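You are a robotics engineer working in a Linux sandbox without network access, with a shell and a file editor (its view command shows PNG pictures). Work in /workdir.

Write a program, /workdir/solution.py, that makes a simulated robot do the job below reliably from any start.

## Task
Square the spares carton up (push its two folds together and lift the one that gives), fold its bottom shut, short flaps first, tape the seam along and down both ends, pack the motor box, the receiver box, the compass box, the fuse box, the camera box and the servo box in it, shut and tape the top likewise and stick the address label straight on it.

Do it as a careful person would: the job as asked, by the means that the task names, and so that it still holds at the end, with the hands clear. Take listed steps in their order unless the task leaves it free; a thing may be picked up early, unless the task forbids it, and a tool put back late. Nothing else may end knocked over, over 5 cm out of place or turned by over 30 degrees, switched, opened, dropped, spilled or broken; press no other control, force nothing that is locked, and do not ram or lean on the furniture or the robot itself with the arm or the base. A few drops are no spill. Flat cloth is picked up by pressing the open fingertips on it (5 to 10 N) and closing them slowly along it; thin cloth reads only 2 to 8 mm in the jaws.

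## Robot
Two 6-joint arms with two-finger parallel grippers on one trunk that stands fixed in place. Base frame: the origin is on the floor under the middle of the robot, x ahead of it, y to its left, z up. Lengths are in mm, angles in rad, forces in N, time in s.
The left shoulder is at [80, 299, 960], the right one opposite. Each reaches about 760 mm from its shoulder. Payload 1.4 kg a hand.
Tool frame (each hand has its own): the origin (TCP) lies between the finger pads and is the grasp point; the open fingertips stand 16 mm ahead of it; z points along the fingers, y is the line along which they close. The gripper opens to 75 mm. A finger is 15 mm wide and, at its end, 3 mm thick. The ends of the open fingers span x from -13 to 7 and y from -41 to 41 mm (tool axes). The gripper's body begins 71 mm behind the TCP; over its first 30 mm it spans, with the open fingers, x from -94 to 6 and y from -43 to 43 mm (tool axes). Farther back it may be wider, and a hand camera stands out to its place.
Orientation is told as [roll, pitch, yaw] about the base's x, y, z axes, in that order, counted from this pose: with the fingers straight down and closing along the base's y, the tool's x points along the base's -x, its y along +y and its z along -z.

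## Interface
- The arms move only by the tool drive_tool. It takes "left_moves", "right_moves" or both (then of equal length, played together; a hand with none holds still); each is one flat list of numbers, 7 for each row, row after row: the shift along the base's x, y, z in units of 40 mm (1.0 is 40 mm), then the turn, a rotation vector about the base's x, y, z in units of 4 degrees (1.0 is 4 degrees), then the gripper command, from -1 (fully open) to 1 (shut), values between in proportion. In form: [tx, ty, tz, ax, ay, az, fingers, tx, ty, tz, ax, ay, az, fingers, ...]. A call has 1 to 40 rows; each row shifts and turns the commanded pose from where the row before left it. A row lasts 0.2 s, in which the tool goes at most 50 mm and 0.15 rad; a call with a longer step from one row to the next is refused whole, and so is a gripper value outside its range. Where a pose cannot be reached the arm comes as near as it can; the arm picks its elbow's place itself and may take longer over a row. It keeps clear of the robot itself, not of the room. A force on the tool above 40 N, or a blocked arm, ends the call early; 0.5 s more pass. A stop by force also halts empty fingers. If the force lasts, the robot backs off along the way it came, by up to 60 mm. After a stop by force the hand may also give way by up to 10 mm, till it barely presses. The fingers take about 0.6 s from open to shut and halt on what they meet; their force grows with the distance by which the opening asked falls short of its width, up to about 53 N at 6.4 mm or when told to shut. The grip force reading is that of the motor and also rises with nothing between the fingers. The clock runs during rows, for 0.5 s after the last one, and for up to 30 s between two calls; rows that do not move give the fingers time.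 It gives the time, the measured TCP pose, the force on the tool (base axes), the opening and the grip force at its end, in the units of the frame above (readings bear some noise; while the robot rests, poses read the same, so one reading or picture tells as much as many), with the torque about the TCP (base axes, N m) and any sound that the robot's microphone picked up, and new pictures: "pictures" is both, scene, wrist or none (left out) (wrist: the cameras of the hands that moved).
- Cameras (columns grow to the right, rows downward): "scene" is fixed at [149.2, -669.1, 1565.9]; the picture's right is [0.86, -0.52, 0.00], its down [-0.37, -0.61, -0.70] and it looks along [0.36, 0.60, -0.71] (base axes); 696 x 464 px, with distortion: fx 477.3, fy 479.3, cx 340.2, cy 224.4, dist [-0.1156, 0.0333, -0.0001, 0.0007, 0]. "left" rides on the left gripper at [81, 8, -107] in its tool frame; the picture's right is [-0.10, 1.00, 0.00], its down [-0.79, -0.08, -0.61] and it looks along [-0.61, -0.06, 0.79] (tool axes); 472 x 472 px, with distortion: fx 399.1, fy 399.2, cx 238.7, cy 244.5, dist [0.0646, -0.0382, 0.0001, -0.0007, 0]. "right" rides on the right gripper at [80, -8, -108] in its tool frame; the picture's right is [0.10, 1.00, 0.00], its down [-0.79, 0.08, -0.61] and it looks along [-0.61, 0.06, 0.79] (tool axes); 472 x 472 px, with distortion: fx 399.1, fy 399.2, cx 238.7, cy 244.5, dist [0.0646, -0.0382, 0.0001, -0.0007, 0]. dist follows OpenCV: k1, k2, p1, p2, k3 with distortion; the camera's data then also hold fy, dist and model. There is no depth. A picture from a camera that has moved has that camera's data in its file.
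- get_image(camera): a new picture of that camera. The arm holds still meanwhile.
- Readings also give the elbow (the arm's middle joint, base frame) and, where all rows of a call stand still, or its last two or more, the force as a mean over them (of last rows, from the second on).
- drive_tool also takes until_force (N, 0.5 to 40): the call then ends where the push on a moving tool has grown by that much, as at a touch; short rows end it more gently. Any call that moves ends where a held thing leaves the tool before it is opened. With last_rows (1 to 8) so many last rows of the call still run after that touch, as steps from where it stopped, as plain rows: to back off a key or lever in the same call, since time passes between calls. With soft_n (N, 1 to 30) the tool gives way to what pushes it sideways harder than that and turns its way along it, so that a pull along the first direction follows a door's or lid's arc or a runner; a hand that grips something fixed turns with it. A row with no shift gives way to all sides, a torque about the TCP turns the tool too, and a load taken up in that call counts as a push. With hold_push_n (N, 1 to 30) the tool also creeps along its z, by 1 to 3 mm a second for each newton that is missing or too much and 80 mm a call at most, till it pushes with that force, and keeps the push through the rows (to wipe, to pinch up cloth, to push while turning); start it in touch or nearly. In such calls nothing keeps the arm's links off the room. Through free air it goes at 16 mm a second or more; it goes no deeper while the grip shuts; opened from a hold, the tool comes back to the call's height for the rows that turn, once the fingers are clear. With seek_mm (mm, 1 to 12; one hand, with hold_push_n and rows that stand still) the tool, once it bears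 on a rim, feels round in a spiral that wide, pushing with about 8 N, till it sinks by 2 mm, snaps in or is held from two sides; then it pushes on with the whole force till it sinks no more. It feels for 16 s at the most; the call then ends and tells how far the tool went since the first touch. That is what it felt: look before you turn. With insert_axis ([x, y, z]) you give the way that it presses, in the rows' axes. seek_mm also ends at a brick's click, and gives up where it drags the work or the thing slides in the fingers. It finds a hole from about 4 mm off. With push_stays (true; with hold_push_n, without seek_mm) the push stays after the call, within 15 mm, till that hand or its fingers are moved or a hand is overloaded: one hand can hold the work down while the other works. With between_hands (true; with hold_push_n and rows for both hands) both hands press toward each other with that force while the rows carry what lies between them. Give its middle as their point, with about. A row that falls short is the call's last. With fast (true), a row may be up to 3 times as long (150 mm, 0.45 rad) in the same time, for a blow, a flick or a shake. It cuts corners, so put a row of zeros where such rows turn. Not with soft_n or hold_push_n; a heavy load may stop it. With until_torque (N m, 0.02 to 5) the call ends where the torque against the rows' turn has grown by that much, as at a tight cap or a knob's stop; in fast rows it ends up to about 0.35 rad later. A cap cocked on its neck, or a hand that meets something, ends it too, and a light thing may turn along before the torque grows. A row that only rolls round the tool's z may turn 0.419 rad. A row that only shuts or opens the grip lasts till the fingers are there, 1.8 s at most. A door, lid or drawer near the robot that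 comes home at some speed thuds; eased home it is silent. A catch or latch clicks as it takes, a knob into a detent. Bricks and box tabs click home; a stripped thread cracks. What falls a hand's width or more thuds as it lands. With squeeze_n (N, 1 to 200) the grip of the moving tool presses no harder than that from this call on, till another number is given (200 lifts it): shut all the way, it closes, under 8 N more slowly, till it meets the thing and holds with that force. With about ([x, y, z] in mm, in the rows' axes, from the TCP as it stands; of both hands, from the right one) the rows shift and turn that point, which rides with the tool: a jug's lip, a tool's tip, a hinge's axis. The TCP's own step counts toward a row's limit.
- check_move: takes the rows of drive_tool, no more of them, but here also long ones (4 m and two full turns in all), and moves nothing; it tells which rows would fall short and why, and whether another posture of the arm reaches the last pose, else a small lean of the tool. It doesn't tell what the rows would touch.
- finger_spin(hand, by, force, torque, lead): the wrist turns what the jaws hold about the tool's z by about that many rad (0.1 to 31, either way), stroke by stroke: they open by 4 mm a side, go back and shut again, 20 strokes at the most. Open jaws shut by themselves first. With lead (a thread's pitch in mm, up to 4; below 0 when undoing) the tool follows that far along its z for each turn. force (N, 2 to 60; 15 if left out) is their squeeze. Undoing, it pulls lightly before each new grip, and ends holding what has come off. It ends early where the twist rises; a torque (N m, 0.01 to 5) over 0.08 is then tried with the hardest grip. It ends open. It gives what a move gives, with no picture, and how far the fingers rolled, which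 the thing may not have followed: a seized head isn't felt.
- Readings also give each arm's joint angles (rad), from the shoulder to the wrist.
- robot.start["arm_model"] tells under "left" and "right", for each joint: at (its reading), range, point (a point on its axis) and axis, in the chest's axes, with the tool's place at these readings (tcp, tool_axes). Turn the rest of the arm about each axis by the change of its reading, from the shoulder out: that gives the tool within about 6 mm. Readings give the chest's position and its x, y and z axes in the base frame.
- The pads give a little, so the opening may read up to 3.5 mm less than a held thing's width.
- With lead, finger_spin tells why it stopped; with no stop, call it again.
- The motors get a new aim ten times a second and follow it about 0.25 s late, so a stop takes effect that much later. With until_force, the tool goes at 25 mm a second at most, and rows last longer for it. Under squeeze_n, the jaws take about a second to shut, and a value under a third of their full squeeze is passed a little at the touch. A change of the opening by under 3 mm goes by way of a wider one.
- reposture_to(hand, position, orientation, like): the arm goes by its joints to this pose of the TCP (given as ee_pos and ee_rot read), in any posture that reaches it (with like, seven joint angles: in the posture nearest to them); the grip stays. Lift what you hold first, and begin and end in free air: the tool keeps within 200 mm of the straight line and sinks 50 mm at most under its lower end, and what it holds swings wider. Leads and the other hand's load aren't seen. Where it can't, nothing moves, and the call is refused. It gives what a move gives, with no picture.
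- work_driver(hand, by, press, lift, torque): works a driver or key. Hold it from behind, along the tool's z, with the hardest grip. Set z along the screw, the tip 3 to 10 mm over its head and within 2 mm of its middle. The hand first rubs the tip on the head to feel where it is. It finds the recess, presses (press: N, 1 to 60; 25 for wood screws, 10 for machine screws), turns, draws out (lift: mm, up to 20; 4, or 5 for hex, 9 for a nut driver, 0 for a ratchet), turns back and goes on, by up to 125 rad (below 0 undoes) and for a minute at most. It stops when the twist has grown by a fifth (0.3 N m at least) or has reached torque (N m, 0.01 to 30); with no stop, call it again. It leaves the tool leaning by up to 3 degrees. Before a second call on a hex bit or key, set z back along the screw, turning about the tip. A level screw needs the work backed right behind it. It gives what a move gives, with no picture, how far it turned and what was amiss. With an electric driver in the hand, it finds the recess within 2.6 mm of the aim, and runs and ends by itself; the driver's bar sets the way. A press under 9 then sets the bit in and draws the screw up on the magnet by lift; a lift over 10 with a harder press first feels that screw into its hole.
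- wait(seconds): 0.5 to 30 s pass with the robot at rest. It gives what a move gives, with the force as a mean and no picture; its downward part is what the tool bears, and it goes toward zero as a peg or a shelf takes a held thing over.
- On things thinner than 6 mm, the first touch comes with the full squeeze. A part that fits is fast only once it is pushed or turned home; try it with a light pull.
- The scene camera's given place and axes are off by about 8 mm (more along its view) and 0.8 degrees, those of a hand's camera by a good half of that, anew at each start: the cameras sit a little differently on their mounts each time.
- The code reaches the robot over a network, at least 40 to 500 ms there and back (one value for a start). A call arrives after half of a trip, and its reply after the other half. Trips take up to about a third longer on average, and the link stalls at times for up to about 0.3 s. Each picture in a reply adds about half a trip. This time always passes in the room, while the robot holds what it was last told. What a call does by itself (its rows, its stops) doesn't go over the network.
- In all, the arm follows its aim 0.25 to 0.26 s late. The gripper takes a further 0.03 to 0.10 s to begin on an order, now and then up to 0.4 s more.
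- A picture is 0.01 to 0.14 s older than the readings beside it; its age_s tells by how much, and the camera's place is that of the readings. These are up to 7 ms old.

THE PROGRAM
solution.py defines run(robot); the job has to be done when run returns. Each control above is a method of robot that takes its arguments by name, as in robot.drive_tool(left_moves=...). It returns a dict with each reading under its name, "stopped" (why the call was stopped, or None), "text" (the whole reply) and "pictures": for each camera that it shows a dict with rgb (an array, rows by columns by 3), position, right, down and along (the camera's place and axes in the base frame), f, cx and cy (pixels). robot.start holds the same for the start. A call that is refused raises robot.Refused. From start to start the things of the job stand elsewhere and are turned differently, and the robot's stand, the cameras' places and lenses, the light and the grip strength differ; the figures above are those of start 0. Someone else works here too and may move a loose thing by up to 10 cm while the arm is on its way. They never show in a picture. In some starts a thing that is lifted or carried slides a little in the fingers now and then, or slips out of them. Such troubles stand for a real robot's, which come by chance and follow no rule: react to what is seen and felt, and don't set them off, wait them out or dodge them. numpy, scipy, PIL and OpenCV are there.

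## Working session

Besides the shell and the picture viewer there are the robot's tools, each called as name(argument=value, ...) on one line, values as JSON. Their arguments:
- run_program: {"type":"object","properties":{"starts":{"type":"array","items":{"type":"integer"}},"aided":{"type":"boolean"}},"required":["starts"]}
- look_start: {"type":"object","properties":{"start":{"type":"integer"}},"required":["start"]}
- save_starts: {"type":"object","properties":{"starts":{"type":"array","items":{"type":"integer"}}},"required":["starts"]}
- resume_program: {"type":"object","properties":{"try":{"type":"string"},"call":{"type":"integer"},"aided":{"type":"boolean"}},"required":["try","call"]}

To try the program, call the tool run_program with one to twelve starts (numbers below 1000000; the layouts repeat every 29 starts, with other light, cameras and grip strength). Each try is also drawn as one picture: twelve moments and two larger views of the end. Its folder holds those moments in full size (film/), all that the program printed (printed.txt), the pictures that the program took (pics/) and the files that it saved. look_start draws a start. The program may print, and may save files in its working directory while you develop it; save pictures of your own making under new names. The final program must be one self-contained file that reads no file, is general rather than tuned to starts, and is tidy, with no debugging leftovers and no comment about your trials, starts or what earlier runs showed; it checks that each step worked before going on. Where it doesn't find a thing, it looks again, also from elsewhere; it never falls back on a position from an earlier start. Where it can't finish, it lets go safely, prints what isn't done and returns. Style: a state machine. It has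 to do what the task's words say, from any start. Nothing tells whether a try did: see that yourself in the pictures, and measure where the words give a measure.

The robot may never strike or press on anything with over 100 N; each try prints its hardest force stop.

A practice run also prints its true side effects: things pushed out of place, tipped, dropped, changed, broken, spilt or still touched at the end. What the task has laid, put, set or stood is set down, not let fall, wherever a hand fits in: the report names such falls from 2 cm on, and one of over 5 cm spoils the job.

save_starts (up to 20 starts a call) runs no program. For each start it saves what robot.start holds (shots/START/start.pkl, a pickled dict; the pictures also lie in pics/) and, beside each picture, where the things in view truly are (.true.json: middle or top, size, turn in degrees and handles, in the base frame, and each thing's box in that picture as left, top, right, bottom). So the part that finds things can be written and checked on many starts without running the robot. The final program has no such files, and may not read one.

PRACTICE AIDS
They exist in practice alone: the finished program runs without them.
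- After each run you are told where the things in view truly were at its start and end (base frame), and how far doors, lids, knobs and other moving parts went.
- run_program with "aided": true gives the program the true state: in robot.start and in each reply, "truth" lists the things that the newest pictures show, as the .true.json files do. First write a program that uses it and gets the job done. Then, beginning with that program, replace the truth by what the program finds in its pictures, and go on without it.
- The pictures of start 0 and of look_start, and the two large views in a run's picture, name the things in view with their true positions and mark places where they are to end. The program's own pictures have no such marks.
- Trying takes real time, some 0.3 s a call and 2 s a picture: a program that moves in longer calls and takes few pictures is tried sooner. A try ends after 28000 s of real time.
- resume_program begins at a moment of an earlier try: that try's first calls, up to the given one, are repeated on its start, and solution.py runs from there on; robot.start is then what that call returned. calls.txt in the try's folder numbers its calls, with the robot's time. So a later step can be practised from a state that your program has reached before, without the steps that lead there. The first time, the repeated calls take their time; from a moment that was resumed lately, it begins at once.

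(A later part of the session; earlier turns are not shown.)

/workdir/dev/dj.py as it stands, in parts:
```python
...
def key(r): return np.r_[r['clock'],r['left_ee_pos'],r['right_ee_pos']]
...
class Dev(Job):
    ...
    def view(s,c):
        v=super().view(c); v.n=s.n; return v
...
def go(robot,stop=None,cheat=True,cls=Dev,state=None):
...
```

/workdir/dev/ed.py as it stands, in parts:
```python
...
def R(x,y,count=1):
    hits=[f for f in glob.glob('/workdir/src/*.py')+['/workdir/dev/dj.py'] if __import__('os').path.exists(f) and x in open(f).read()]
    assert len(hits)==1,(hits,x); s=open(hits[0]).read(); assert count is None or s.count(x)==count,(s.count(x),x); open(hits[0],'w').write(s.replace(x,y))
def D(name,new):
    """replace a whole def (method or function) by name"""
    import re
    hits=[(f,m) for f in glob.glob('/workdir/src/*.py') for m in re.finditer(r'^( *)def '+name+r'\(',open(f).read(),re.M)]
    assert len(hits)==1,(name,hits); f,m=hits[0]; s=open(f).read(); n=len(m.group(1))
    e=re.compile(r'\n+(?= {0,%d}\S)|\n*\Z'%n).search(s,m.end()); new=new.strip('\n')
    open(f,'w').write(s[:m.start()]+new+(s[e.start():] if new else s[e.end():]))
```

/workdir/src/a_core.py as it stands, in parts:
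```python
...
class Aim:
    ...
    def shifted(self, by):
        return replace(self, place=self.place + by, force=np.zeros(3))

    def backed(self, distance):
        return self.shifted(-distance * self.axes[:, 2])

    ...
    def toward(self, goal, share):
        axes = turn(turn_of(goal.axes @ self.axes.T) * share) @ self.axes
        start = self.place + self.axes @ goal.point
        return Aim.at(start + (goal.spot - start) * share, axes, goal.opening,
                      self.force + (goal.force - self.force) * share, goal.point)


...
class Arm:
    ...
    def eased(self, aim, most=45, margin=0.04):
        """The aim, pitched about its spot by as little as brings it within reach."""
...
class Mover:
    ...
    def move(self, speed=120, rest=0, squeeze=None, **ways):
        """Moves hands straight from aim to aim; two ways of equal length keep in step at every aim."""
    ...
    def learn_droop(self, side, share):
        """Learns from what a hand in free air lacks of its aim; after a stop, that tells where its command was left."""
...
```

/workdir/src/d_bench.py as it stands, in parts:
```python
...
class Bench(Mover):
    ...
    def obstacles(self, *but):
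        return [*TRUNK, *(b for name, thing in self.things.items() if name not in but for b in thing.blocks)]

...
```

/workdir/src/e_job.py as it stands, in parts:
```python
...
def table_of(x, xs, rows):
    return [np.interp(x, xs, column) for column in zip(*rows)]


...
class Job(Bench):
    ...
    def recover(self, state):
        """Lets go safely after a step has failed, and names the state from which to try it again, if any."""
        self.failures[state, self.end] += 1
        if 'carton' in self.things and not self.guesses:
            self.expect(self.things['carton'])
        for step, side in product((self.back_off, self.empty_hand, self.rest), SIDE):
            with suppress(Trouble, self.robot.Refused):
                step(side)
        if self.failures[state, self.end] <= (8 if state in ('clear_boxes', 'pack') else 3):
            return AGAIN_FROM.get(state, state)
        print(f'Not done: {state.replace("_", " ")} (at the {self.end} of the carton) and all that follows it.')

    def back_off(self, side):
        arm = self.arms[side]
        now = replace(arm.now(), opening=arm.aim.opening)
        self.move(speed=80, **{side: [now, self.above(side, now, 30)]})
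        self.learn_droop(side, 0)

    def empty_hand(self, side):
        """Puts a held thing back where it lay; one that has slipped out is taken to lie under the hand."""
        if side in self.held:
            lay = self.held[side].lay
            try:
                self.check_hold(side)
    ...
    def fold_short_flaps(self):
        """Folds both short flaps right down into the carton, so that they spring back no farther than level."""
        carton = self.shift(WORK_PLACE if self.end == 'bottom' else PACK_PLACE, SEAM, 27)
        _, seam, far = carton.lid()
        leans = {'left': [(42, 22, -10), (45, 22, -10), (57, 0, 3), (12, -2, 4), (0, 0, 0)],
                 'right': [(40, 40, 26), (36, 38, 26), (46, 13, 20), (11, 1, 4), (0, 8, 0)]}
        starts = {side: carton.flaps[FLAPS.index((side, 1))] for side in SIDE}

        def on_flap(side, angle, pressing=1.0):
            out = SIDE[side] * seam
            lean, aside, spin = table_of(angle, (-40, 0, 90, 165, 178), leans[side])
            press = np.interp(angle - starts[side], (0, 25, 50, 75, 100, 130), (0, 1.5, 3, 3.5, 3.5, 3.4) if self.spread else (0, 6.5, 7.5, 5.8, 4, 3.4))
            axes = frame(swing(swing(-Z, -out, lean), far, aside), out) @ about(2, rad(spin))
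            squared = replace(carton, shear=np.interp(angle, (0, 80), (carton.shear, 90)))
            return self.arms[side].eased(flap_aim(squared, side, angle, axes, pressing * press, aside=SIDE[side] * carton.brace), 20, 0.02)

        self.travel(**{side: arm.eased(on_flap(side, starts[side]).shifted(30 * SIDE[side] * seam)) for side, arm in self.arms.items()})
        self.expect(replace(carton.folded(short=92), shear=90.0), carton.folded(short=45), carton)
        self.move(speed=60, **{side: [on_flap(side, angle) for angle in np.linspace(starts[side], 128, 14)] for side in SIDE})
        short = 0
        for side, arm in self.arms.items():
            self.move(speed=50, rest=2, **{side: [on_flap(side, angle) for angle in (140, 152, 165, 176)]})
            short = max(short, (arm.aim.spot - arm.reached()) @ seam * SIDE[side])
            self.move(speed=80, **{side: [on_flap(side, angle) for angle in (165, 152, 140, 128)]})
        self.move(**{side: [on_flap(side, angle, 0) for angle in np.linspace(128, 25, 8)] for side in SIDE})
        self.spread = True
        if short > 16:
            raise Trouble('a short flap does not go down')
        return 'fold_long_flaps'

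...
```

```bash
cd /workdir && cat dev/dj.py dev/sim.py dev/ed.py dev/ld.py dev/sm dev/ll; cat solution.py
```

```text
"""development wrapper round the job: logging, truth, snapshots, offline fake"""
import os; os.environ.setdefault('OMP_NUM_THREADS','1')
import sys,glob,pickle,time,builtins,traceback,types
sys.path[:0]=['/workdir/src','/workdir/dev']
from e_job import *
from see import truths
np.set_printoptions(precision=2, suppress=True, linewidth=200)
I=lambda v:'['+' '.join(f'{x+0:.0f}' for x in np.round(v)+0)+']'
PARTS=[('upper',4),('fore',9),('wrist',11),('tip',21),('finger',33),('fbase',41),('body',47),('motor',50),('rod',54),('cam',55),('load',999)]
def key(r): return np.r_[r['clock'],r['left_ee_pos'],r['right_ee_pos']]
def show(t): return f"{t.name}{I(t.middle)}"+(f" D{t.seam:.0f} sh{t.shear:.0f} fl{I(t.flaps)}" if t.name=='carton' else f" y{bearing(t.axes[:,0]):.0f}")
class Spy:
    def __init__(s,robot,job): s.r=robot; s.job=job; s.start=robot.start; s.Refused=robot.Refused
    def __getattr__(s,k):
        def call(**a):
            r=getattr(s.r,k)(**a); s.job.n+=1; s.job.keep(r); return r
        return call
class Dev(Job):
    cheat=True; stop=None
    def __init__(s,robot):
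        super().__init__(robot); s.robot=Spy(robot,s); s.n=0; s.truth={}; s.shift_=(np.zeros(3),np.eye(3)); s.clock=0; s.state='survey'; s.keep(robot.start)
        for v in s.surveyed: v.n=0
    def say(s,*a):
        with open('log.txt','a') as f: builtins.print(*a,file=f)
    def dump(s,x):
        with open('log.pkl','ab') as f: pickle.dump(x,f)
    def keep(s,r):
        for t in r.get('truth') or []: s.truth[t['name']]=dict(t,n=s.n)
        s.clock=r.get('clock',s.clock)
        s.dump(dict({k:v for k,v in r.items() if k!='pictures'},n=s.n,joints={h:a.joints for h,a in s.arms.items()},widths={h:a.width for h,a in s.arms.items()},pictures={c:{k:v for k,v in P.items() if k!='rgb'} for c,P in (r.get('pictures') or {}).items()}))
        for c,P in (r.get('pictures') or {}).items(): cv2.imwrite(f'p{s.n:03d}_{c}.png',np.ascontiguousarray(P['rgb'][:,:,::-1]))
    def true(s,name,since):
        T=[t for t in s.truth.values() if t['n']>=since and {'feeder':'label'}.get(name,name) in t['name']]
        t=truths(T).get(name) if T else None
        if t is None: return
        p,R=s.shift_; t=replace(t,name=name,place=R@t.place+p,axes=R@t.axes)
        if name=='carton' and abs(t.axes[2,1])>.7:
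            if t.axes[2,1]<0: t=replace(t,axes=t.axes*[1,-1,-1],shear=180-t.shear,flaps=t.flaps[[6,5,4,7,2,1,0,3]])
            if t.axes[:,0]@heading(100)>0: t=replace(t,axes=t.axes*[-1,1,-1],flaps=t.flaps[[2,3,0,1,6,7,4,5]])
        return t
    def miss(s,a,t):
        if t is None: return '?'
        per=360/len(a.likes()); o=f"d{I(a.middle-t.middle)}{wrap(bearing(a.axes[:,0])-bearing(t.axes[:,0]),per):+.0f}"
        if a.name=='carton': o+=f" true sh{t.shear:.0f} fl{I(t.flaps)}".replace('nan','.')+(f' TILT{np.degrees(np.arccos(abs(t.axes[2]).max())):.0f}' if abs(t.axes[2]).max()<.998 else '')
        return o
    def angles(s):
        o=[]
        for k,t in s.truth.items():
            if t['n']==s.n and 'now' in t:
                if 'wall' in k: o.append(f"th={180-t['now'] if 'back' in k else t['now']:.0f}")
                elif abs(t['now'])>3 and abs(t['now']-90)>3: o.append(''.join(w[0] for w in k.split()[2:4])+f"={t['now']:.0f}")
        return ' '.join(sorted(set(o)))
    def view(s,c):
        v=super().view(c); v.n=s.n; return v
    def travel(s,**g):
        s.quiet=True
        try: super().travel(**g)
        finally: s.quiet=False
    quiet=False; mute=('park_gun','clear_boxes','centre_carton','stow_gun','return_gun')
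    def send(s,**a):
        r=super().send(**a); out=f"#{s.n}"
        for h,arm in s.arms.items():
            if h+'_moves' in a: out+=f" {h[0].upper()}{I(arm.reached())} e{I(arm.reached()-arm.aim.spot)} F{I(arm.force+arm.load.weight*Z)} w{arm.width:.0f}"
        ex=' '.join(l for l in r['text'].split('\n') if not l.startswith(('clock','left_','right_','chest','left joints','right joints','stops so far'))).replace('out of reach, approached as far as the arm can','')[:220]
        if ex.strip() or not (s.quiet or s.state in s.mute): s.say('  '+out,s.angles(),'!! '+ex if ex.strip() else '')
        return r
    def take_stock(s):
        super().take_stock(); s.surveyed=[]
        P=[(t.middle,s.true(k,0).middle) for k,t in s.things.items() if k!='sheet' and s.true(k,0)]; A,B=np.array(P).transpose(1,0,2); a,b=[(Q-Q.mean(0))[:,:2]@[1,1j] for Q in (A,B)]
        R=about(2,np.angle((a*b.conj()).sum())); s.shift_=((A.mean(0)-R@B.mean(0))*[1,1,0],R)
        s.say(' stock',I(s.shift_[0]),show(s.things['sheet']),*[k[:3]+s.miss(t,s.true(k,0))[:16] for k,t in s.things.items() if k!='sheet'])
    def locate(s,views,guesses,*a):
        s.dump(dict(locate=[v.n for v in views],guesses=guesses,things=dict(s.things),errors=s.sight.errors,true=s.true(guesses[0].name,views[0].n),state=s.state))
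        f=super().locate(views,guesses,*a); t=s.true(guesses[0].name,views[0].n)
        s.say(f' see{[v.n for v in views]}',show(f)+' '+s.miss(f,t) if f else 'NONE '+(show(t) if t else ''),f'sup{s.best.support:.2f}/{s.best.count}')
        if s.cheat and t and t.name=='carton' and (f is None or norm(f.place-t.place)>8 or abs(wrap(f.seam-t.seam))>4) and abs(t.axes[2]).max()>.99:
            s.say(' !! CHEAT'); g=guesses[0]; f=s.things['carton']=replace(t,axes=g.slid(t.place,t.seam-g.seam).axes,flaps=np.where(np.isnan(t.flaps),g.flaps,t.flaps))
        return f
    def regard_hold(s,side,*v):
        name,g0=s.held[side].lay.name,s.held[side].grip; g=super().regard_hold(side,*v); T=[t for t in s.truth.values() if t['n']>=s.n-len(v)-1 and name in t['name']]; p,R=s.shift_
        s.say(f' hold#{s.n}',name,I(g.place-g0.place),I(np.degrees(turn_of(g.axes@g0.axes.T))),'d'+I(g.thing(name,s.arms[side].now()).middle-R@T[0]['centre']-p) if T else '?',f'sup{s.best.support:.2f}/{s.best.count}'); return g
    def enter(s,state):
        if s.stop and s.stop(s,state): return None
        s.state=state
        if state!='survey' and not s.__dict__.pop('resumed',0):
            r=s.robot.wait(seconds=.5); pickle.dump({k:v for k,v in vars(s).items() if k not in('robot','stop','cheat')},open(f'state{s.n}.pkl','wb')); np.save(f'state{s.n}.npy',key(r))
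        s.say(f'== {state} #{s.n} t={s.clock:.0f}')
        return super().enter(state)
    limit=2
    def recover(s,state):
        s.say('!! TROUBLE',sys.exc_info()[1]); [s.view(c) for c in DOUBTS]
        if sum(s.failures.values())>=s.limit: return None
        return super().recover(state)
    @property
    def best(s): return max(LAST[-5:],key=lambda f:(f.thing is s.things.get(f.thing.name),f is LAST[-1]))
Arm.was_stopped=False
LAST=[]; _fit=Sight.fit
def fit(s,*a,**k):
    r=_fit(s,*a,**k); LAST.append(r[0]); return r
Sight.fit=fit
def go(robot,stop=None,cheat=True,cls=Dev,state=None):
    j=cls(robot); j.stop=stop; j.cheat=cheat
    if robot.start['clock']>1:
        f=min(sorted(glob.glob('/workdir/runs/*/state*.npy'))[::-1],key=lambda f:norm(np.load(f)-key(robot.start))); vars(j).update(pickle.load(open(f[:-3]+'pkl','rb'))); j.resumed=1; j.say('resumed',f,norm(np.load(f)-key(robot.start)).round(1))
    state=state or j.state
    try:
        j.run(state)
    except Trouble as e: j.say('!! TROUBLE',e); [j.view(c) for c in DOUBTS]
    except Exception: j.say('!! '+traceback.format_exc()); [j.view(c) for c in DOUBTS]
    j.say(f'== end #{j.n} t={j.clock:.0f}')
"""kinematic dry run over layouts: python3 dev/sim.py 0 1 2 | all"""
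import sys; sys.path.insert(0,'/workdir/dev')
from dj import *
from multiprocessing import Pool
LAY=pickle.load(open('/workdir/dev/layouts.pkl','rb'))
for s_,p in {6:(402,-271),16:(452,-371)}.items(): g=LAY[1]['gun']; LAY[s_]['gun']=g.slid(p,0)
LAY[24]["feeder"]=LAY[24]["feeder"].slid((590,-420),0)
import e_job; e_job.print=lambda *a:0
class Fake:
    class Refused(Exception): pass
    def __init__(s,n): s.start=dict(pickle.load(open(f'/workdir/shots/{n}/start.pkl','rb')),pictures={})
class Sim(Job):
    def __init__(s,n): super().__init__(Fake(n)); s.lay=LAY[n]; s.t=0; s.out=[]; s.state=''; s.pics=0; s.trav=False
    def view(s,c): s.pics+=1
    def take_stock(s):
        s.things=dict(s.lay)
        for h,a in s.arms.items(): a.chain=true_chain(h,s.random.normal(size=17)*DOUBTS[h]); a.aim=a.aim_of(a.wanted,75)
        s.sight.fit=lambda v,w,*a,**k:[Finding(w[0][0],99,1,np.zeros(6))]
    def locate(s,v,g,*a): s.things[g[0].name]=g[0]; return g[0]
    def send(s,**a):
        s.t+=.9+.2*max(len(v) for k,v in a.items() if 'moves' in k)/7; s.heard+='snap rip'
        for h,arm in s.arms.items(): arm.joints=arm.posture(arm.aim); arm.width=max(arm.aim.opening,s.wide.get(h,0))
        return dict(stopped=None,text='')
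    wide={}
    def best_grip(s,side,*a): r=super().best_grip(side,*a); s.wide={**s.wide,side:r[2].width}; return r
    def travel(s,**g):
        s.trav=True; t=time.time()
        try: super().travel(**g)
        except Trouble as e: s.out+=[f'    goal {h} {I(a.spot)} q{I(np.degrees(s.arms[h].posture(a)))} m{s.arms[h].margin(a):.2f} {s.worst(h,[a])} {s.worst(h,[s.arms[h].aim])}' for h,a in g.items() if a is not s.arms[h].aim][:1]; raise
        finally: s.trav=False
        if time.time()-t>5: s.out.append(f'  slow plan {s.state} {time.time()-t:.0f}s')
    def worst(s,h,A,*but):
        g=s.gaps(h,np.array([s.arms[h].posture(a) for a in A]),A[0].opening,s.obstacles(*but),False)[0]; g[:,11:21]+=12; g[:,21:33]+=6; i,j=np.unravel_index(g.argmin(),g.shape); return round(g[i,j]),[n for n,k in PARTS if j<k][0],int(i)
    def play(s,rows,**o):
        for h in rows[0]:
            m=[s.arms[h].margin(r[h]) for r in rows]; i=int(np.argmin(m)); ln=[f.lineno for f in traceback.extract_stack() if 'e_job' in f.filename][-1]
            if m[i]<0: s.out.append(f'  {s.state}:{ln} {h} limit {m[i]:.2f} row {i}/{len(rows)} {I(rows[i][h].spot)} q{I(np.degrees(s.arms[h].motors(rows[i][h])[0]))}')
            if not s.trav and len(rows[0])==1:
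                w=s.worst(h,[r[h] for r in rows],*([] if s.state in('pack','tape_seam','stick_label','peel_label') else ['carton']),*(['gun',*BOXES] if rows[0][h].opening==0 and len(rows)==4 else []))
                if w[0]<-14*(s.state=='fold_short_flaps'): s.out.append(f'  {s.state}:{ln} {h} gap {w}/{len(rows)}')
        super().play(rows,**o)
    def enter(s,state):
        s.state=state; s.visits[state,s.end]+=1
        if s.visits[state,s.end]>25: raise Trouble('loop')
        return getattr(s,state)()
    def recover(s,state): s.out.append(f'  !! {state}: {sys.exc_info()[1]}')
def one(n):
    j=Sim(n%29); j.random=np.random.default_rng(n); t=time.time()
    try: j.run()
    except Trouble as e: j.out.append(f'  !! {j.state}: {e}')
    return '\n'.join([f"{n}: t={j.t:.0f} cpu={time.time()-t:.0f} pics={j.pics} clear={j.visits['clear_boxes','bottom']-1} pack={j.visits['pack','top']} skew={j.label_skew}",*j.out])
if __name__=='__main__':
    with Pool(2) as p:
        for r in p.imap(one,range(29) if sys.argv[1]=='all' else map(int,sys.argv[1:])): builtins.print(r,flush=True)
import glob
def R(x,y,count=1):
    hits=[f for f in glob.glob('/workdir/src/*.py')+['/workdir/dev/dj.py'] if __import__('os').path.exists(f) and x in open(f).read()]
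    assert len(hits)==1,(hits,x); s=open(hits[0]).read(); assert count is None or s.count(x)==count,(s.count(x),x); open(hits[0],'w').write(s.replace(x,y))
def D(name,new):
    """replace a whole def (method or function) by name"""
    import re
    hits=[(f,m) for f in glob.glob('/workdir/src/*.py') for m in re.finditer(r'^( *)def '+name+r'\(',open(f).read(),re.M)]
    assert len(hits)==1,(name,hits); f,m=hits[0]; s=open(f).read(); n=len(m.group(1))
    e=re.compile(r'\n+(?= {0,%d}\S)|\n*\Z'%n).search(s,m.end()); new=new.strip('\n')
    open(f,'w').write(s[:m.start()]+new+(s[e.start():] if new else s[e.end():]))
import sys; sys.path.insert(0,'/workdir/dev')
from dj import *
def load(run):
    d=sorted(glob.glob(f'/workdir/runs/{run}*'))[0]; f=open(d+'/log.pkl','rb'); L=[]
    while True:
        try: L.append(pickle.load(f))
        except EOFError: return d,{r['n']:r for r in L if 'n' in r},[r for r in L if 'locate' in r]
def state(run,n): return pickle.load(open(sorted(glob.glob(f'/workdir/runs/{run}*'))[0]+f'/state{n}.pkl','rb'))
def view(d,R,n,errors):
    r=R[n]; c,P=list(r['pictures'].items())[0]
    v=View(c,dict(P,rgb=cv2.imread(f'{d}/p{n:03d}_{c}.png')[:,:,::-1]),{h:types.SimpleNamespace(joints=r['joints'][h],width=r['widths'][h]) for h in SIDE}); v.settle(errors); v.n=n; return v
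#!/bin/bash
# summary of runs
for d in $(ls -d /workdir/runs/${1}*); do echo -n "--- $(basename $d): "; grep -E "^==|TROUBLE|NONE|thud|Error|crack" $d/log.txt | sed -E 's/^== //; s/ t=.*//; s/^  (#[0-9]+).*heard:/\1 heard/; s/ \(the readings.*//; s/; the commanded.*//; s/a move ended early: //' | cut -c1-110 | awk '{if($1==p&&NF==2)printf "%s",$2; else printf " %s",$0; p=$1} END{print ""}'; done
#!/bin/bash
# ll RUN from to [width]
d=$(ls -d /workdir/runs/${1}* | head -1); echo "--- $(basename $d)"
awk -v a=$2 -v b=$3 '{ if (match($0,/#[0-9]+|see\[[0-9]+/)) {s=substr($0,RSTART,RLENGTH); gsub(/[^0-9]/,"",s); n=s+0} if(n>=a&&n<=b) print}' $d/log.txt | sed -E 's/ w0//g; s/  */ /g; s/see\[([0-9]+)[^]]*\]/see\1/; s/ th=(8[5-9]|9[0-5]) / /' | cut -c1-${4:-150}
import sys; sys.path.insert(0,'/workdir/dev')
from dj import *
def run(robot): go(robot,cheat=False)
```

```bash
cd /workdir && python3 dev/sim.py 0 10 2>&1 | tail -20; cat /tmp/a.py; dev/sm 039; dev/sm 034_start5; dev/sm 035_start4
```

```text
0: t=804 cpu=24 pics=143 clear=3 pack=7 skew=-25
10: t=774 cpu=22 pics=133 clear=1 pack=7 skew=10
import sys; sys.path.insert(0,'/workdir/dev')
from sim import *
def name(j): return [n for n,k in PARTS if j-1<k][0]
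class S2(Sim):
    def play(s,rows,**o):
        if not s.trav:
            W=[]
            for r in rows:
                B=[a.nominal.balls(a.motors(r.get(h,a.aim))[0],0) for h,a in s.arms.items()]
                g=norm(B[0][0][0][:,None]-B[1][0][0],axis=-1)-B[0][1][:,None]-B[1][1]; i,j=np.unravel_index(g.argmin(),g.shape); W.append((round(g.min()),name(i),name(j)))
            print(list(rows[0]),min(W),W.index(min(W)),len(W))
        super().play(rows,**o)
for run,n in [('039_start10',117),('039_start0',147)]:
    j=S2(10); st=state(run,n); vars(j).update({k:st[k] for k in('arms','left','right','things')}); j.state='fold_short_flaps'; j.fold_short_flaps(); print(j.out)
--- 039_start0:  survey #0 park_gun #31 clear_boxes #46#61#76#91 centre_carton #92#101 open_carton #107 square_carton #114#127 stand_carton #133#141 fold_short_flaps #147 fold_long_flaps #156 !! TROUBLE a place is out of reach of the left arm fold_long_flaps #169 !! TROUBLE a place is out of reach of the left arm fold_long_flaps #182 !! TROUBLE a place is out of reach of the left arm end #190
--- 039_start10:  survey #0 park_gun #31 clear_boxes #46#61 centre_carton #62#71 open_carton #77 square_carton #84#97 stand_carton #103#111 fold_short_flaps #117 !! TROUBLE out of reach fold_short_flaps #130 !! TROUBLE stopped in row 9 (left hand): the arm was blocked (hand on something outside) fold_short_flaps #158 !! TROUBLE no free way for the right arm end #163
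--- 039_start12:  survey #0 park_gun #31 clear_boxes #46  see[50] NONE fuse[683 61 753] y111 sup0.47/38 clear_boxes #68 centre_carton #69#78 open_carton #84 square_carton #93 !! TROUBLE stopped in row 7 (right hand): the force on the tool passed its limit at 40 N square_carton #113 stand_carton #119#138 fold_short_flaps #144 fold_long_flaps #153 !! TROUBLE a place is out of reach of the left arm fold_long_flaps #166 !! TROUBLE a place is out of reach of the left arm end #174
--- 039_start7:  survey #0 park_gun #31 clear_boxes #46#61#76 centre_carton #77#86 open_carton #92 square_carton #101#114 stand_carton #120 !! TROUBLE the carton is not between the fingertips stand_carton #133 fold_short_flaps #139  see[147, 149, 150] NONE carton[395 -46 871] D107 sh86 fl[nan 1 nan 0 0 1 0 1] sup0.11/300 fold_long_flaps #175 !! TROUBLE the long flaps do not lie flat fold_long_flaps #193 !! TROUBLE no free way for the left arm end #196
--- 034_start5:  survey #0 park_gun #31 clear_boxes #42#53 centre_carton #54#63 open_carton #69 square_carton #75#88 stand_carton #94 fold_short_flaps #102 fold_long_flaps #112 fetch_gun #124 tape_seam #134 stow_gun #150 turn_over #156 spread_flaps #170 pack #191#208  see[210, 212, 213] NONE carton[444 50 871] D127 sh92 fl[nan nan 0 nan 90 90 90 90] sup0.53/231 !! TROUBLE stopped in row 5 (left hand): the arm was blocked end #228
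--- 035_start4:  survey #0 park_gun #31 clear_boxes #44#57#74#87 centre_carton #88#97#106 open_carton #112 square_carton #118#131 stand_carton #137 fold_short_flaps #150 fold_long_flaps #164 fetch_gun #176 tape_seam #187 stow_gun #201 lay_carton #208 !! TROUBLE the carton is not between the fingertips lay_carton #225  see[227, 229, 230] NONE carton[388 -83 823] D132 sh88 fl[90 95 90 96 1 0 nan 0] sup0.19/257 !! TROUBLE a place is out of reach of the left arm lay_carton #238  see[240, 242, 243] NONE carton[388 -83 823] D132 sh88 fl[90 nan 90 96 1 0 nan 0] sup0.51/231 !! TROUBLE a place is out of reach of the left arm end #246
```

```bash
cd /workdir && sed -i 's/^from sim import \*/from sim import *\nfrom ld import state/' /tmp/a.py && python3 /tmp/a.py; dev/ll 039_start10 117 123 220; dev/ll 035_start4 208 226 200
```

```text
['left', 'right'] (49, 'fbase', 'fbase') 20 21
['left'] (4, 'wrist', 'body') 8 11
['left'] (14, 'wrist', 'body') 0 7
['right'] (48, 'fbase', 'fbase') 0 11
['right'] (48, 'fbase', 'fbase') 5 7
['left', 'right'] (27, 'fbase', 'fbase') 1 9
[]
['left', 'right'] (56, 'fbase', 'fbase') 20 21
['left'] (7, 'wrist', 'body') 8 11
['left'] (19, 'wrist', 'body') 0 7
['right'] (56, 'fbase', 'fbase') 0 11
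['right'] (56, 'fbase', 'fbase') 5 7
['left', 'right'] (36, 'fbase', 'fbase') 1 9
["  fold_short_flaps:368 left gap (-15, 'wrist', 8)/11"]
--- 039_start10
== fold_short_flaps #117 t=191
 #120 L[397 21 880] e[-1 1 0] F[0 -1 1] R[469 -83 881] e[3 -4 1] F[-2 0 2] lb=134 rb=125 
 #121 L[378 53 860] e[5 -4 6] F[-1 -2 1] lb=172 rb=126 !! left hand : row 9 (row 9: the arm would meet the other arm; short by 3.0 mm and 0.07 rad)
!! TROUBLE a move ended early: out of reach
--- 035_start4
== lay_carton #208 t=417
 see210 carton[437 -33 871] D133 sh94 fl[-1 0 2 -1 89 92 89 92] d[1 0 0]+0 true sh92 fl[. . . 0 90 96 90 97] sup0.87/262
 #216 L[316 8 858] e[2 2 -1] F[-4 4 1] R[465 -155 859] e[-5 3 -1] F[5 -5 0] lb=96 rb=96 
 #217 L[321 0 949] e[7 -7 12] F[-1 0 -2] R[457 -144 939] e[-12 14 2] F[2 0 0] lb=96 rb=95 
!! TROUBLE the carton is not between the fingertips
 #221 L[308 8 989] e[2 -1 1] F[-1 1 -1] lb=96 rb=95 
 #222 R[465 -160 978] e[2 -1 -3] F[2 0 0] lb=96 rb=95 
== lay_carton #225 t=451
```

```bash
cd /workdir && dev/ll 039_start7 175 192 200; dev/ll 035_start4 164 176 200; dev/ll 034_start5 112 124 200; dev/ll 038_start7 160 175 200
```

```text
--- 039_start7
== fold_long_flaps #175 t=345
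 see177 carton[439 -32 872] D123 sh92 fl[0 2 0 -1 -2 92 -2 92] d[1 -1 1]+0 true sh92 fl[. . . 0 -1 103 -1 103] sup0.96/217
 #183 L[464 -2 933] e[18 6 8] F[-1 5 10] R[424 -63 913] e[-7 -7 -11] F[0 -1 5] bb=21 lb=102 rb=103 
 #184 L[433 11 885] e[-14 20 -39] F[1 1 1] w53 bb=10 fb=80 lb=100 rb=100 
 #185 L[390 38 841] e[-46 53 -83] F[2 1 2] w53 bb=11 fb=79 lb=95 rb=94 
 #186 R[388 -84 965] e[-1 0 1] F[2 1 -1] bb=10 fb=47 lb=95 rb=94 
!! TROUBLE the long flaps do not lie flat
 #190 L[388 40 879] e[3 -1 -8] F[-1 2 0] w53 bb=10 fb=47 lb=95 rb=94 
 #191 R[376 -93 1015] e[-1 0 5] F[0 1 -1] bb=10 fb=47 lb=95 rb=94 
--- 035_start4
== fold_long_flaps #164 t=312
 see166 carton[436 -32 872] D128 sh92 fl[0 0 -1 -1 -2 92 -2 92] d[1 -1 0]+0 true sh92 fl[. . . 0 -1 103 -1 103] sup0.96/277
 #172 L[439 -6 923] e[-3 2 -1] F[-2 1 7] R[430 -60 920] e[0 -3 -4] F[-1 -1 7] lb=103 rb=103 
 #173 L[431 -13 923] e[5 6 -1] F[1 1 6] w38 lb=103 rb=103 
 #174 L[428 -13 919] e[1 7 -5] F[1 2 16] w38 lb=103 rb=103 
 #175 R[393 -88 963] e[2 -1 -1] F[0 1 0] lb=103 rb=102 
== fetch_gun #176 t=339
--- 034_start5
== fold_long_flaps #112 t=216
 see114 carton[440 -29 871] D126 sh92 fl[1 0 0 0 -2 88 -2 88] d[1 -1 0]-0 true sh92 fl[. . . 0 -2 96 -2 95] sup0.97/249
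 #120 L[442 -2 921] e[-4 2 -3] F[-2 0 6] R[432 -55 921] e[-2 -2 -3] F[0 0 7] lb=95 rb=95 
 #121 L[435 -9 922] e[5 7 -2] F[2 1 6] w38 lb=95 rb=95 
 #122 L[432 -7 917] e[2 9 -6] F[2 1 19] w37 lb=95 
 #123 R[394 -83 963] e[1 0 -1] F[1 0 0] lb=95 
== fetch_gun #124 t=240
--- 038_start7
 #160 R[430 94 852] e[-5 -5 2] F[-2 -3 8] w50 th=135 
 #161 R[438 -53 935] e[-1 6 -1] F[0 0 -1] w50 th=82 
== square_carton #162 t=295
 see164 carton[437 87 822] D92 sh82 fl[0 0 -1 0 0 0 -1 0] d[-1 2 -1]+0 true sh82 fl[. 0 0 0 . . 0 0] sup0.86/217
== stand_carton #168 t=300
 #171 L[364 175 830] e[-16 -23 8] F[0 1 0] R[387 -5 830] e[1 23 8] F[-1 -2 0] th=44 
!! TROUBLE the carton is not between the fingertips
== end #174 t=307
```

```bash
cd /workdir && cat > /tmp/e.py <<'EOF'
import sys; sys.path.insert(0,'/workdir/dev')
from ed import *
R("""        leans = {'left': [(42, 22, -10), (45, 22, -10), (57, 0, 3), (12, -2, 4), (0, 0, 0)],
                 'right': [(40, 40, 26), (36, 38, 26), (46, 13, 20), (11, 1, 4), (0, 8, 0)]}""",
"""        leans = {'left': [(42, 22, -10), (45, 22, -10), (57, 0, 3), (36, -1, 3), (12, -2, 4), (0, 0, 0)],
                 'right': [(40, 40, 26), (36, 38, 26), (48, 13, 20), (40, 7, 12), (11, 1, 4), (0, 8, 0)]}""")
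R("table_of(angle, (-40, 0, 90, 165, 178), leans[side])","table_of(angle, (-40, 0, 90, 128, 165, 178), leans[side])")
R("    def send(s,**a):\n        r=super().send(**a); out","""    fine={}; pics=()
    def play(s,rows,**o):
        k=FINE.get(s.state)
        if not k or s.quiet: return super().play(rows,**o)
        for i in range(0,len(rows),k):
            super().play(rows[i:i+k],**o); [s.view(c) for c in FINE.get('pics',())]
    def send(s,**a):
        r=super().send(**a); out""")
R("def key(r):","FINE={}\ndef key(r):")
D('back_off','''
    def back_off(self, side):
        """Draws a hand straight out of wherever it has got to."""
        arm = self.arms[side]
        now = replace(arm.now(), opening=arm.aim.opening)
        aims = [arm.eased(now.backed(back).shifted(rise * Z)) for back, rise in product((20, 50, 90, 130), (10, 30, 80, 130))]
        slack = [self.slack(side, [now.toward(aim, share) for share in (0.25, 0.5, 0.75, 1)], self.obstacles()) for aim in aims]
        worth = [np.minimum(room, 0).mean() + min(room[-1], 10) - norm(aim.place - now.place) / 30 for room, aim in zip(slack, aims)]
        self.move(speed=80, **{side: [now, aims[np.argmax(worth)]]})
        self.learn_droop(side, 0)
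''')
EOF
python3 /tmp/e.py && python3 /tmp/a.py | head -7
cat > solution.py <<'EOF'
import sys; sys.path.insert(0,'/workdir/dev')
from dj import *
FINE.update(fold_long_flaps=2,lay_carton=4,pics=['scene'])
def run(robot): go(robot,cheat=False,stop=lambda j,s:s=='fetch_gun' and j.end=='bottom' or s=='pack' and len(j.packed)==2)
EOF
```

```text
['left', 'right'] (73, 'fbase', 'fbase') 11 20
['left'] (20, 'wrist', 'fbase') 8 11
['left'] (31, 'wrist', 'fbase') 0 8
['right'] (60, 'fbase', 'body') 9 13
['right'] (60, 'fbase', 'body') 0 9
['left', 'right'] (51, 'fbase', 'fbase') 1 8
[]
```

resume_program(try="039_start7", call=175, aided=true)

```text
start 7: the program ran to its end; ended at 388 s after 45 calls; force stops 0; side effects: spares carton back is still touched; spares carton back bottom is still touched; picture: runs/040_start7/film.png
truly, at the start (base frame, mm): spares carton middle [299.0, 133.0, 742.0], turned -73.0 degrees; motor box middle [476.0, 552.0, 759.0], turned -139.0 degrees; spares carton inside top [257.0, 121.0, 823.0], turned -73.0 degrees; receiver box middle [349.0, 452.0, 752.0], turned 129.0 degrees; compass box middle [554.0, 183.0, 754.0], turned 64.0 degrees; fuse box middle [513.0, 315.0, 753.0], turned -93.0 degrees; camera box middle [559.0, -8.0, 758.0], turned -17.0 degrees; servo box middle [374.0, 373.0, 754.0], turned -8.0 degrees; address label middle [477.0, -415.0, 815.0], turned -61.0 degrees; spares carton back bottom flap middle [258.0, -46.0, 751.0], turned to 0.0 degrees (shut 90.0, open 0.0); spares carton back wall middle [345.0, -20.0, 751.0], turned to 178.0 degrees (shut 90.0, open 0.0); spares carton front bottom flap middle [212.0, 107.0, 742.0], turned to 0.0 degrees (shut 90.0, open 0.0); spares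 carton back top flap middle [433.0, 6.0, 751.0], turned to 0.0 degrees (shut 90.0, open 0.0); spares carton left top flap middle [375.0, 187.0, 748.0], turned to 0.0 degrees (shut 90.0, open 0.0); spares carton left bottom flap middle [207.0, 137.0, 748.0], turned to 0.0 degrees (shut 90.0, open 0.0); spares carton left wall middle [291.0, 162.0, 748.0], turned to 2.0 degrees (shut 90.0, open 0.0)
truly, at the end (base frame, mm): spares carton middle [301.0, -147.0, 871.0], turned -50.0 degrees; motor box middle [476.0, 552.0, 759.0], turned -139.0 degrees; spares carton inside top [364.0, -94.0, 916.0], turned -50.0 degrees; receiver box middle [349.0, 452.0, 752.0], turned 129.0 degrees; compass box middle [231.0, 526.0, 754.0], turned -16.0 degrees; fuse box middle [513.0, 315.0, 753.0], turned -93.0 degrees; camera box middle [555.0, 457.0, 758.0], turned -52.0 degrees; servo box middle [374.0, 373.0, 754.0], turned -8.0 degrees; address label middle [477.0, -415.0, 815.0], turned -61.0 degrees; spares carton back bottom flap middle [421.0, -55.0, 960.0], turned to 18.8 degrees (shut 90.0, open 0.0); spares carton back wall middle [431.0, -46.0, 871.0], turned to 92.4 degrees (shut 90.0, open 0.0); spares carton front bottom flap middle [322.0, -130.0, 953.0], turned to 41.2 degrees (shut 90.0, open 0.0); spares carton right bottom flap middle [413.0, -150.0, 915.0], turned to 94.2 degrees (shut 90.0, open 0.0); spares carton left bottom flap middle [319.0, -43.0, 915.0], turned to 95.1 degrees (shut 90.0, open 0.0); spares carton right wall middle [438.0, -182.0, 871.0], turned to 87.6 degrees (shut 90.0, open 0.0); spares carton left wall middle [294.0, -11.0, 871.0], turned to 87.6 degrees (shut 90.0, open 0.0)
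truly, parts that move: spares carton back bottom flap turns from 90 (shut) to 0 (open) degrees: 0 at the start, -1.4 to 39 on the way, 18.8 at the end; spares carton back wall turns from 90 (shut) to 0 (open) degrees: 178 at the start, 45 to 178 on the way, 92.4 at the end; spares carton front bottom flap turns from 90 (shut) to 0 (open) degrees: 0 at the start, -1.4 to 90.5 on the way, 41.2 at the end; spares carton back top flap turns from 90 (shut) to 0 (open) degrees: 0 at the start, -5.5 to 0.8 on the way, -3.9 at the end; spares carton left top flap turns from 90 (shut) to 0 (open) degrees: 0 at the start, 0 to 0.3 on the way, 0 at the end; spares carton left bottom flap turns from 90 (shut) to 0 (open) degrees: 0 at the start, 0 to 172 on the way, 95.1 at the end; spares carton left wall turns from 90 (shut) to 0 (open) degrees: 2 at the start, 2 to 135 on the way, 87.6 at the end; spares carton front top flap turns from 90 (shut) to 0 (open) degrees: 0 at the start, 0 to 0.6 on the way, 0.5 at the end
```

resume_program(try="035_start4", call=208, aided=true)

```text
start 4: the program ran to its end; ended at 579 s after 95 calls; force stops 0; side effects: none; picture: runs/041_start4/film.png
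truly, at the start (base frame, mm): motor box middle [405.0, 237.0, 759.0], turned -95.0 degrees; spares carton inside top [538.0, 45.0, 823.0], turned -178.0 degrees; receiver box middle [427.0, 394.0, 752.0], turned -6.0 degrees; compass box middle [481.0, 303.0, 754.0], turned 159.0 degrees; fuse box middle [614.0, 260.0, 753.0], turned -144.0 degrees; camera box middle [655.0, 437.0, 758.0], turned 178.0 degrees; servo box middle [513.0, 436.0, 754.0], turned 140.0 degrees; address label middle [676.0, -459.0, 815.0], turned -89.0 degrees; spares carton back top flap middle [384.0, -97.0, 751.0], turned to 0.0 degrees (shut 90.0, open 0.0); spares carton back wall middle [381.0, -6.0, 751.0], turned to 178.0 degrees (shut 90.0, open 0.0); spares carton right bottom flap middle [347.0, 80.0, 745.0], turned to -0.0 degrees (shut 90.0, open 0.0); spares carton back bottom flap middle [377.0, 85.0, 751.0], turned to 0.0 degrees (shut 90.0, open 0.0); spares carton front top flap middle [544.0, -91.0, 742.0], turned to 0.0 degrees (shut 90.0, open 0.0); spares carton left top flap middle [574.0, -86.0, 748.0], turned to 0.0 degrees (shut 90.0, open 0.0); red tape gun middle [502.0, -271.0, 769.0], turned 10.0 degrees; spares carton left wall middle [570.0, 2.0, 748.0], turned to 2.0 degrees (shut 90.0, open 0.0)
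truly, at the end (base frame, mm): spares carton middle [500.0, 97.0, 792.0], turned -55.0 degrees; motor box middle [578.0, 353.0, 759.0], turned -90.0 degrees; spares carton inside top [433.0, 50.0, 748.0], turned -55.0 degrees; receiver box middle [427.0, 394.0, 752.0], turned -6.0 degrees; compass box middle [473.0, 39.0, 761.0], turned -145.0 degrees; fuse box middle [351.0, 529.0, 753.0], turned -159.0 degrees; camera box middle [655.0, 437.0, 758.0], turned 178.0 degrees; servo box middle [441.0, 85.0, 761.0], turned 125.0 degrees; address label middle [676.0, -459.0, 815.0], turned -89.0 degrees; spares carton front top flap middle [499.0, 97.0, 884.0], turned to 1.1 degrees (shut 90.0, open 0.0); spares carton back top flap middle [369.0, -2.0, 884.0], turned to 0.0 degrees (shut 90.0, open 0.0); spares carton right top flap middle [520.0, -73.0, 858.0], turned to -62.1 degrees (shut 90.0, open 0.0); spares carton right wall middle [498.0, -44.0, 792.0], turned to 87.6 degrees (shut 90.0, open 0.0); spares carton left top flap middle [349.0, 167.0, 860.0], turned to -58.7 degrees (shut 90.0, open 0.0); spares carton back wall middle [369.0, -2.0, 792.0], turned to 92.4 degrees (shut 90.0, open 0.0); spares carton left wall middle [370.0, 139.0, 792.0], turned to 87.6 degrees (shut 90.0, open 0.0)
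truly, parts that move: spares carton back top flap turns from 90 (shut) to 0 (open) degrees: 0 at the start, -1 to 2.5 on the way, 0 at the end; spares carton back wall turns from 90 (shut) to 0 (open) degrees: 178 at the start, 45 to 178 on the way, 92.4 at the end; spares carton right bottom flap turns from 90 (shut) to 0 (open) degrees: -0 at the start, -0 to 172 on the way, 90 at the end; spares carton back bottom flap turns from 90 (shut) to 0 (open) degrees: 0 at the start, -1.5 to 90.6 on the way, 90.1 at the end; spares carton front top flap turns from 90 (shut) to 0 (open) degrees: 0 at the start, -0.4 to 1.8 on the way, 1.1 at the end; spares carton left top flap turns from 90 (shut) to 0 (open) degrees: 0 at the start, -113.6 to 7.5 on the way, -58.7 at the end; spares carton left wall turns from 90 (shut) to 0 (open) degrees: 2 at the start, 2 to 135 on the way, 87.6 at the end; spares carton front bottom flap turns from 90 (shut) to 0 (open) degrees: 0 at the start, -1.5 to 90.6 on the way, 90.3 at the end
```

```bash
cd /workdir && dev/ll 040 175 222 200; dev/ll 041 208 310 170
```

```text
--- 040_start7
== fold_long_flaps #175 t=345
 see177 carton[439 -32 872] D123 sh92 fl[0 2 0 -1 -2 92 -2 92] d[1 -1 1]+0 true sh92 fl[. . . 0 -1 103 -1 103] sup0.97/220
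 #183 L[504 22 970] e[1 -3 -14] F[2 1 1] R[376 -90 985] e[1 0 1] F[0 0 0] lb=103 rb=103 
 #185 L[500 20 970] e[3 -1 -14] F[4 1 0] R[382 -87 984] e[1 -1 0] F[-1 -1 0] bb=4 fb=5 lb=102 rb=102 
 #187 L[496 18 970] e[4 1 -14] F[1 2 0] R[389 -85 983] e[2 -2 0] F[-4 -2 0] bb=8 fb=11 lb=102 rb=102 
 #189 L[493 16 970] e[7 2 -12] F[7 4 2] R[393 -81 981] e[1 -3 0] F[-5 -4 1] bb=12 fb=17 lb=102 rb=102 
 #191 L[484 12 967] e[5 3 -12] F[4 6 3] R[400 -78 976] e[1 -4 -3] F[-5 -5 1] bb=14 fb=30 lb=102 rb=102 
 #193 L[478 9 966] e[7 5 -8] F[6 5 5] R[406 -74 968] e[-1 -5 -6] F[-4 -4 4] bb=21 fb=41 lb=102 rb=102 
 #195 L[472 3 962] e[9 5 -3] F[3 5 7] R[413 -69 958] e[-3 -7 -7] F[-4 -2 3] bb=31 fb=54 lb=102 rb=102 
 #197 L[477 2 951] e[21 9 -2] F[3 6 8] R[417 -64 944] e[-5 -6 -9] F[-4 -2 4] bb=38 fb=70 lb=102 rb=102 
 #199 L[479 1 946] e[28 11 6] F[3 5 8] R[418 -62 929] e[-9 -7 -12] F[-3 -2 3] bb=39 fb=84 lb=102 rb=102 
 #201 L[468 -8 932] e[19 2 3] F[0 1 8] R[419 -61 915] e[-9 -7 -15] F[0 0 2] bb=24 lb=100 rb=101 
 #203 L[468 -7 931] e[20 4 7] F[0 2 8] R[420 -60 914] e[-10 -6 -10] F[-1 0 6] bb=26 lb=100 rb=101 
 #205 L[461 0 919] e[12 11 -6] F[3 2 9] w22 bb=21 lb=100 rb=100 
 #207 L[459 -1 917] e[10 11 -8] F[1 2 9] w43 bb=20 fb=82 lb=100 rb=100 
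 #209 L[457 -1 915] e[9 10 -9] F[2 3 6] w54 bb=20 bt=-6 fb=78 lb=100 rb=100 
 #211 L[440 -21 918] e[7 2 -9] F[2 0 14] w54 bb=19 bt=-6 fb=78 lb=99 rb=99 
 #213 L[440 -21 916] e[4 -6 -9] F[2 -2 17] w54 bb=19 bt=-6 fb=78 lb=96 rb=95 
 #215 R[419 -60 912] e[-10 -7 -12] F[-1 0 1] bb=19 bt=-4 fb=74 lb=95 rb=94 
 #217 R[418 -61 946] e[3 2 7] F[0 0 -1] bb=19 bt=-4 fb=51 lb=95 rb=94 
 #219 R[386 -82 963] e[-1 -1 -1] F[0 0 1] bb=19 fb=41 lb=95 rb=94 
== end #220 t=387
--- 041_start4
== lay_carton #208 t=417
 #211 L[322 17 863] e[1 -1 4] F[-1 1 1] R[474 -146 858] e[-2 0 -1] F[4 -2 -1] lb=97 rb=96 
 #213 L[324 18 863] e[3 0 4] F[-5 6 2] R[473 -145 858] e[-4 1 -1] F[6 -7 1] lb=96 rb=96 
 #215 L[326 18 923] e[2 -3 4] F[-4 5 -2] R[472 -147 910] e[-2 2 -1] F[4 -4 -2] lb=96 rb=96 
 #217 L[327 18 939] e[2 -3 6] F[-5 4 -2] R[472 -149 923] e[-1 1 -2] F[4 -4 -1] lb=96 rb=95 
 #219 L[345 64 923] e[-6 1 -9] F[-4 5 0] R[463 -123 925] e[-2 2 0] F[6 -7 -1] lb=95 rb=94 
 #221 L[376 106 929] e[-5 -1 -4] F[-3 7 -1] R[457 -102 923] e[-1 -1 -2] F[6 -7 -1] lb=95 rb=94 
 #223 L[392 127 932] e[-3 -3 -1] F[-5 7 0] R[450 -88 922] e[-3 1 -3] F[4 -8 0] lb=95 rb=94 
 #225 L[411 134 886] e[-4 -1 -2] F[-3 7 0] R[476 -80 894] e[3 4 15] F[1 -6 4] lb=95 rb=94 
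 #227 L[415 135 874] e[-4 -1 -2] F[-3 6 0] R[482 -76 889] e[4 6 21] F[2 -5 4] lb=94 rb=94 
 #229 L[417 141 874] e[-1 0 -2] F[0 -2 0] R[479 -87 867] e[1 -1 -1] F[-1 1 1] lb=94 rb=94 
 #231 L[412 157 877] e[-1 -1 1] F[1 1 -1] R[483 -106 868] e[0 -2 0] F[0 0 0] lb=94 rb=94 
== lay_carton #233 t=454
 see235 carton[459 30 823] D106 sh92 fl[0 1 1 -1 91 92 91 92] d[0 -1 0]+0 true sh88 fl[90 94 90 94 1 0 0 0] sup0.88/225
== stand_carton #239 t=463
 #242 L[375 120 831] e[0 -3 4] F[-2 7 1] R[433 -93 817] e[-5 1 -1] F[1 -7 -1] lb=94 lt=4 rb=94 rt=4 
 #243 L[379 121 891] e[-1 -3 4] F[-2 5 -2] R[433 -94 888] e[-2 2 0] F[3 -6 -2] lb=93 lt=5 rb=94 rt=4 
 #244 L[363 127 892] e[1 -3 5] F[-2 4 0] R[470 -63 887] e[-5 4 -1] F[2 -4 -1] lt=6 rb=94 rt=7 
 #245 L[386 140 859] e[3 -3 6] F[-4 5 1] R[493 -48 865] e[-3 6 12] F[3 -6 1] lt=8 rb=94 rt=9 
 #246 L[371 161 854] e[-1 -1 1] F[1 -1 0] R[510 -73 856] e[2 -1 3] F[-2 0 0] 
== stand_carton #247 t=480
 see249 carton[434 41 794] D123 sh88 fl[90 90 90 90 1 1 0 2] d[0 -1 2]+0 true sh88 fl[. 92 . 93 1 1 0 1] sup0.93/247
== spread_flaps #253 t=490
 #256 L[332 180 814] e[-7 -1 -2] F[-2 0 4] R[516 -98 809] e[-11 1 -7] F[1 0 3] lt=-114 rt=-120 
 #257 L[373 133 947] e[-1 0 0] F[0 0 0] R[494 -52 948] e[1 -2 0] F[-1 0 0] lt=-59 rt=-62 
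== pack #258 t=506
 see260 carton[438 44 794] D125 sh88 fl[90 90 90 90 1 -62 0 -59] d[1 -1 2]-0 true sh88 fl[. . . 92 1 -62 0 -59] sup0.91/257
 see266 servo[517 434 754] y140 d[0 1 0]+0 sup1.00/64
 #267 L[514 435 740] e[-3 1 0] F[0 0 0] w75 lt=-59 
 #268 L[513 436 736] e[-4 2 -4] F[1 0 1] w48 lt=-59 
 #269 L[516 437 803] e[-1 2 -2] F[-1 -1 -1] w48 lt=-59 
 hold#271 servo [4 0 -4] [0 1 0] d[-1 1 0] sup0.91/257
 #273 L[443 81 778] e[-1 0 -2] F[-3 2 0] w48 
 #274 L[443 81 778] e[-2 1 -2] F[-1 0 0] w48 
 #275 L[445 80 779] e[0 0 -1] F[-2 2 0] w48 
 hold#277 servo [0 0 0] [0 -1 0] d[1 -2 -1] sup0.91/257
 #278 L[445 85 753] e[2 0 2] F[-1 0 0] w48 
 #279 L[444 86 749] e[0 1 -1] F[-1 0 0] w48 
 #280 L[443 86 745] e[0 1 2] F[0 0 3] w48 
 #281 L[443 86 745] e[0 1 2] F[0 0 2] w48 
 #282 L[443 87 739] e[-1 2 -3] F[0 1 0] w56 
 #283 L[447 81 936] e[3 1 6] F[3 -2 1] w56 lt=-59 rt=-62 
== pack #284 t=546
 see287 compass[477 531 754] y-154 d[1 2 0]-0 sup0.88/56
 #288 L[476 531 741] e[0 0 1] F[0 0 1] w75 lt=-59 rt=-62 
 #289 L[475 529 736] e[-2 -2 -4] F[0 0 -1] w49 lt=-59 rt=-62 
 #290 L[474 530 807] e[1 1 2] F[1 0 1] w49 lt=-59 rt=-62 
 hold#292 compass [2 0 -2] [0 -1 0] d[1 3 0] sup1.00/41
 #294 L[480 27 780] e[-1 -1 0] F[-2 3 0] w49 
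 hold#296 compass [0 0 -1] [0 -1 0] d[1 -4 -1] sup1.00/40
 #297 L[477 37 749] e[1 0 -2] F[1 0 0] w49 
 #298 L[477 37 753] e[1 0 3] F[3 -1 0] w49 
 #299 L[477 37 751] e[1 -1 0] F[0 -1 0] w49 
 #300 L[478 38 745] e[2 1 2] F[2 0 2] w49 
 #301 L[478 37 745] e[1 0 2] F[0 -2 3] w49 
 #302 L[477 38 744] e[0 0 1] F[0 0 1] w58 
 #303 L[478 35 928] e[1 0 -2] F[-3 2 -1] w58 lt=-59 rt=-62 
== end #303 t=579
```

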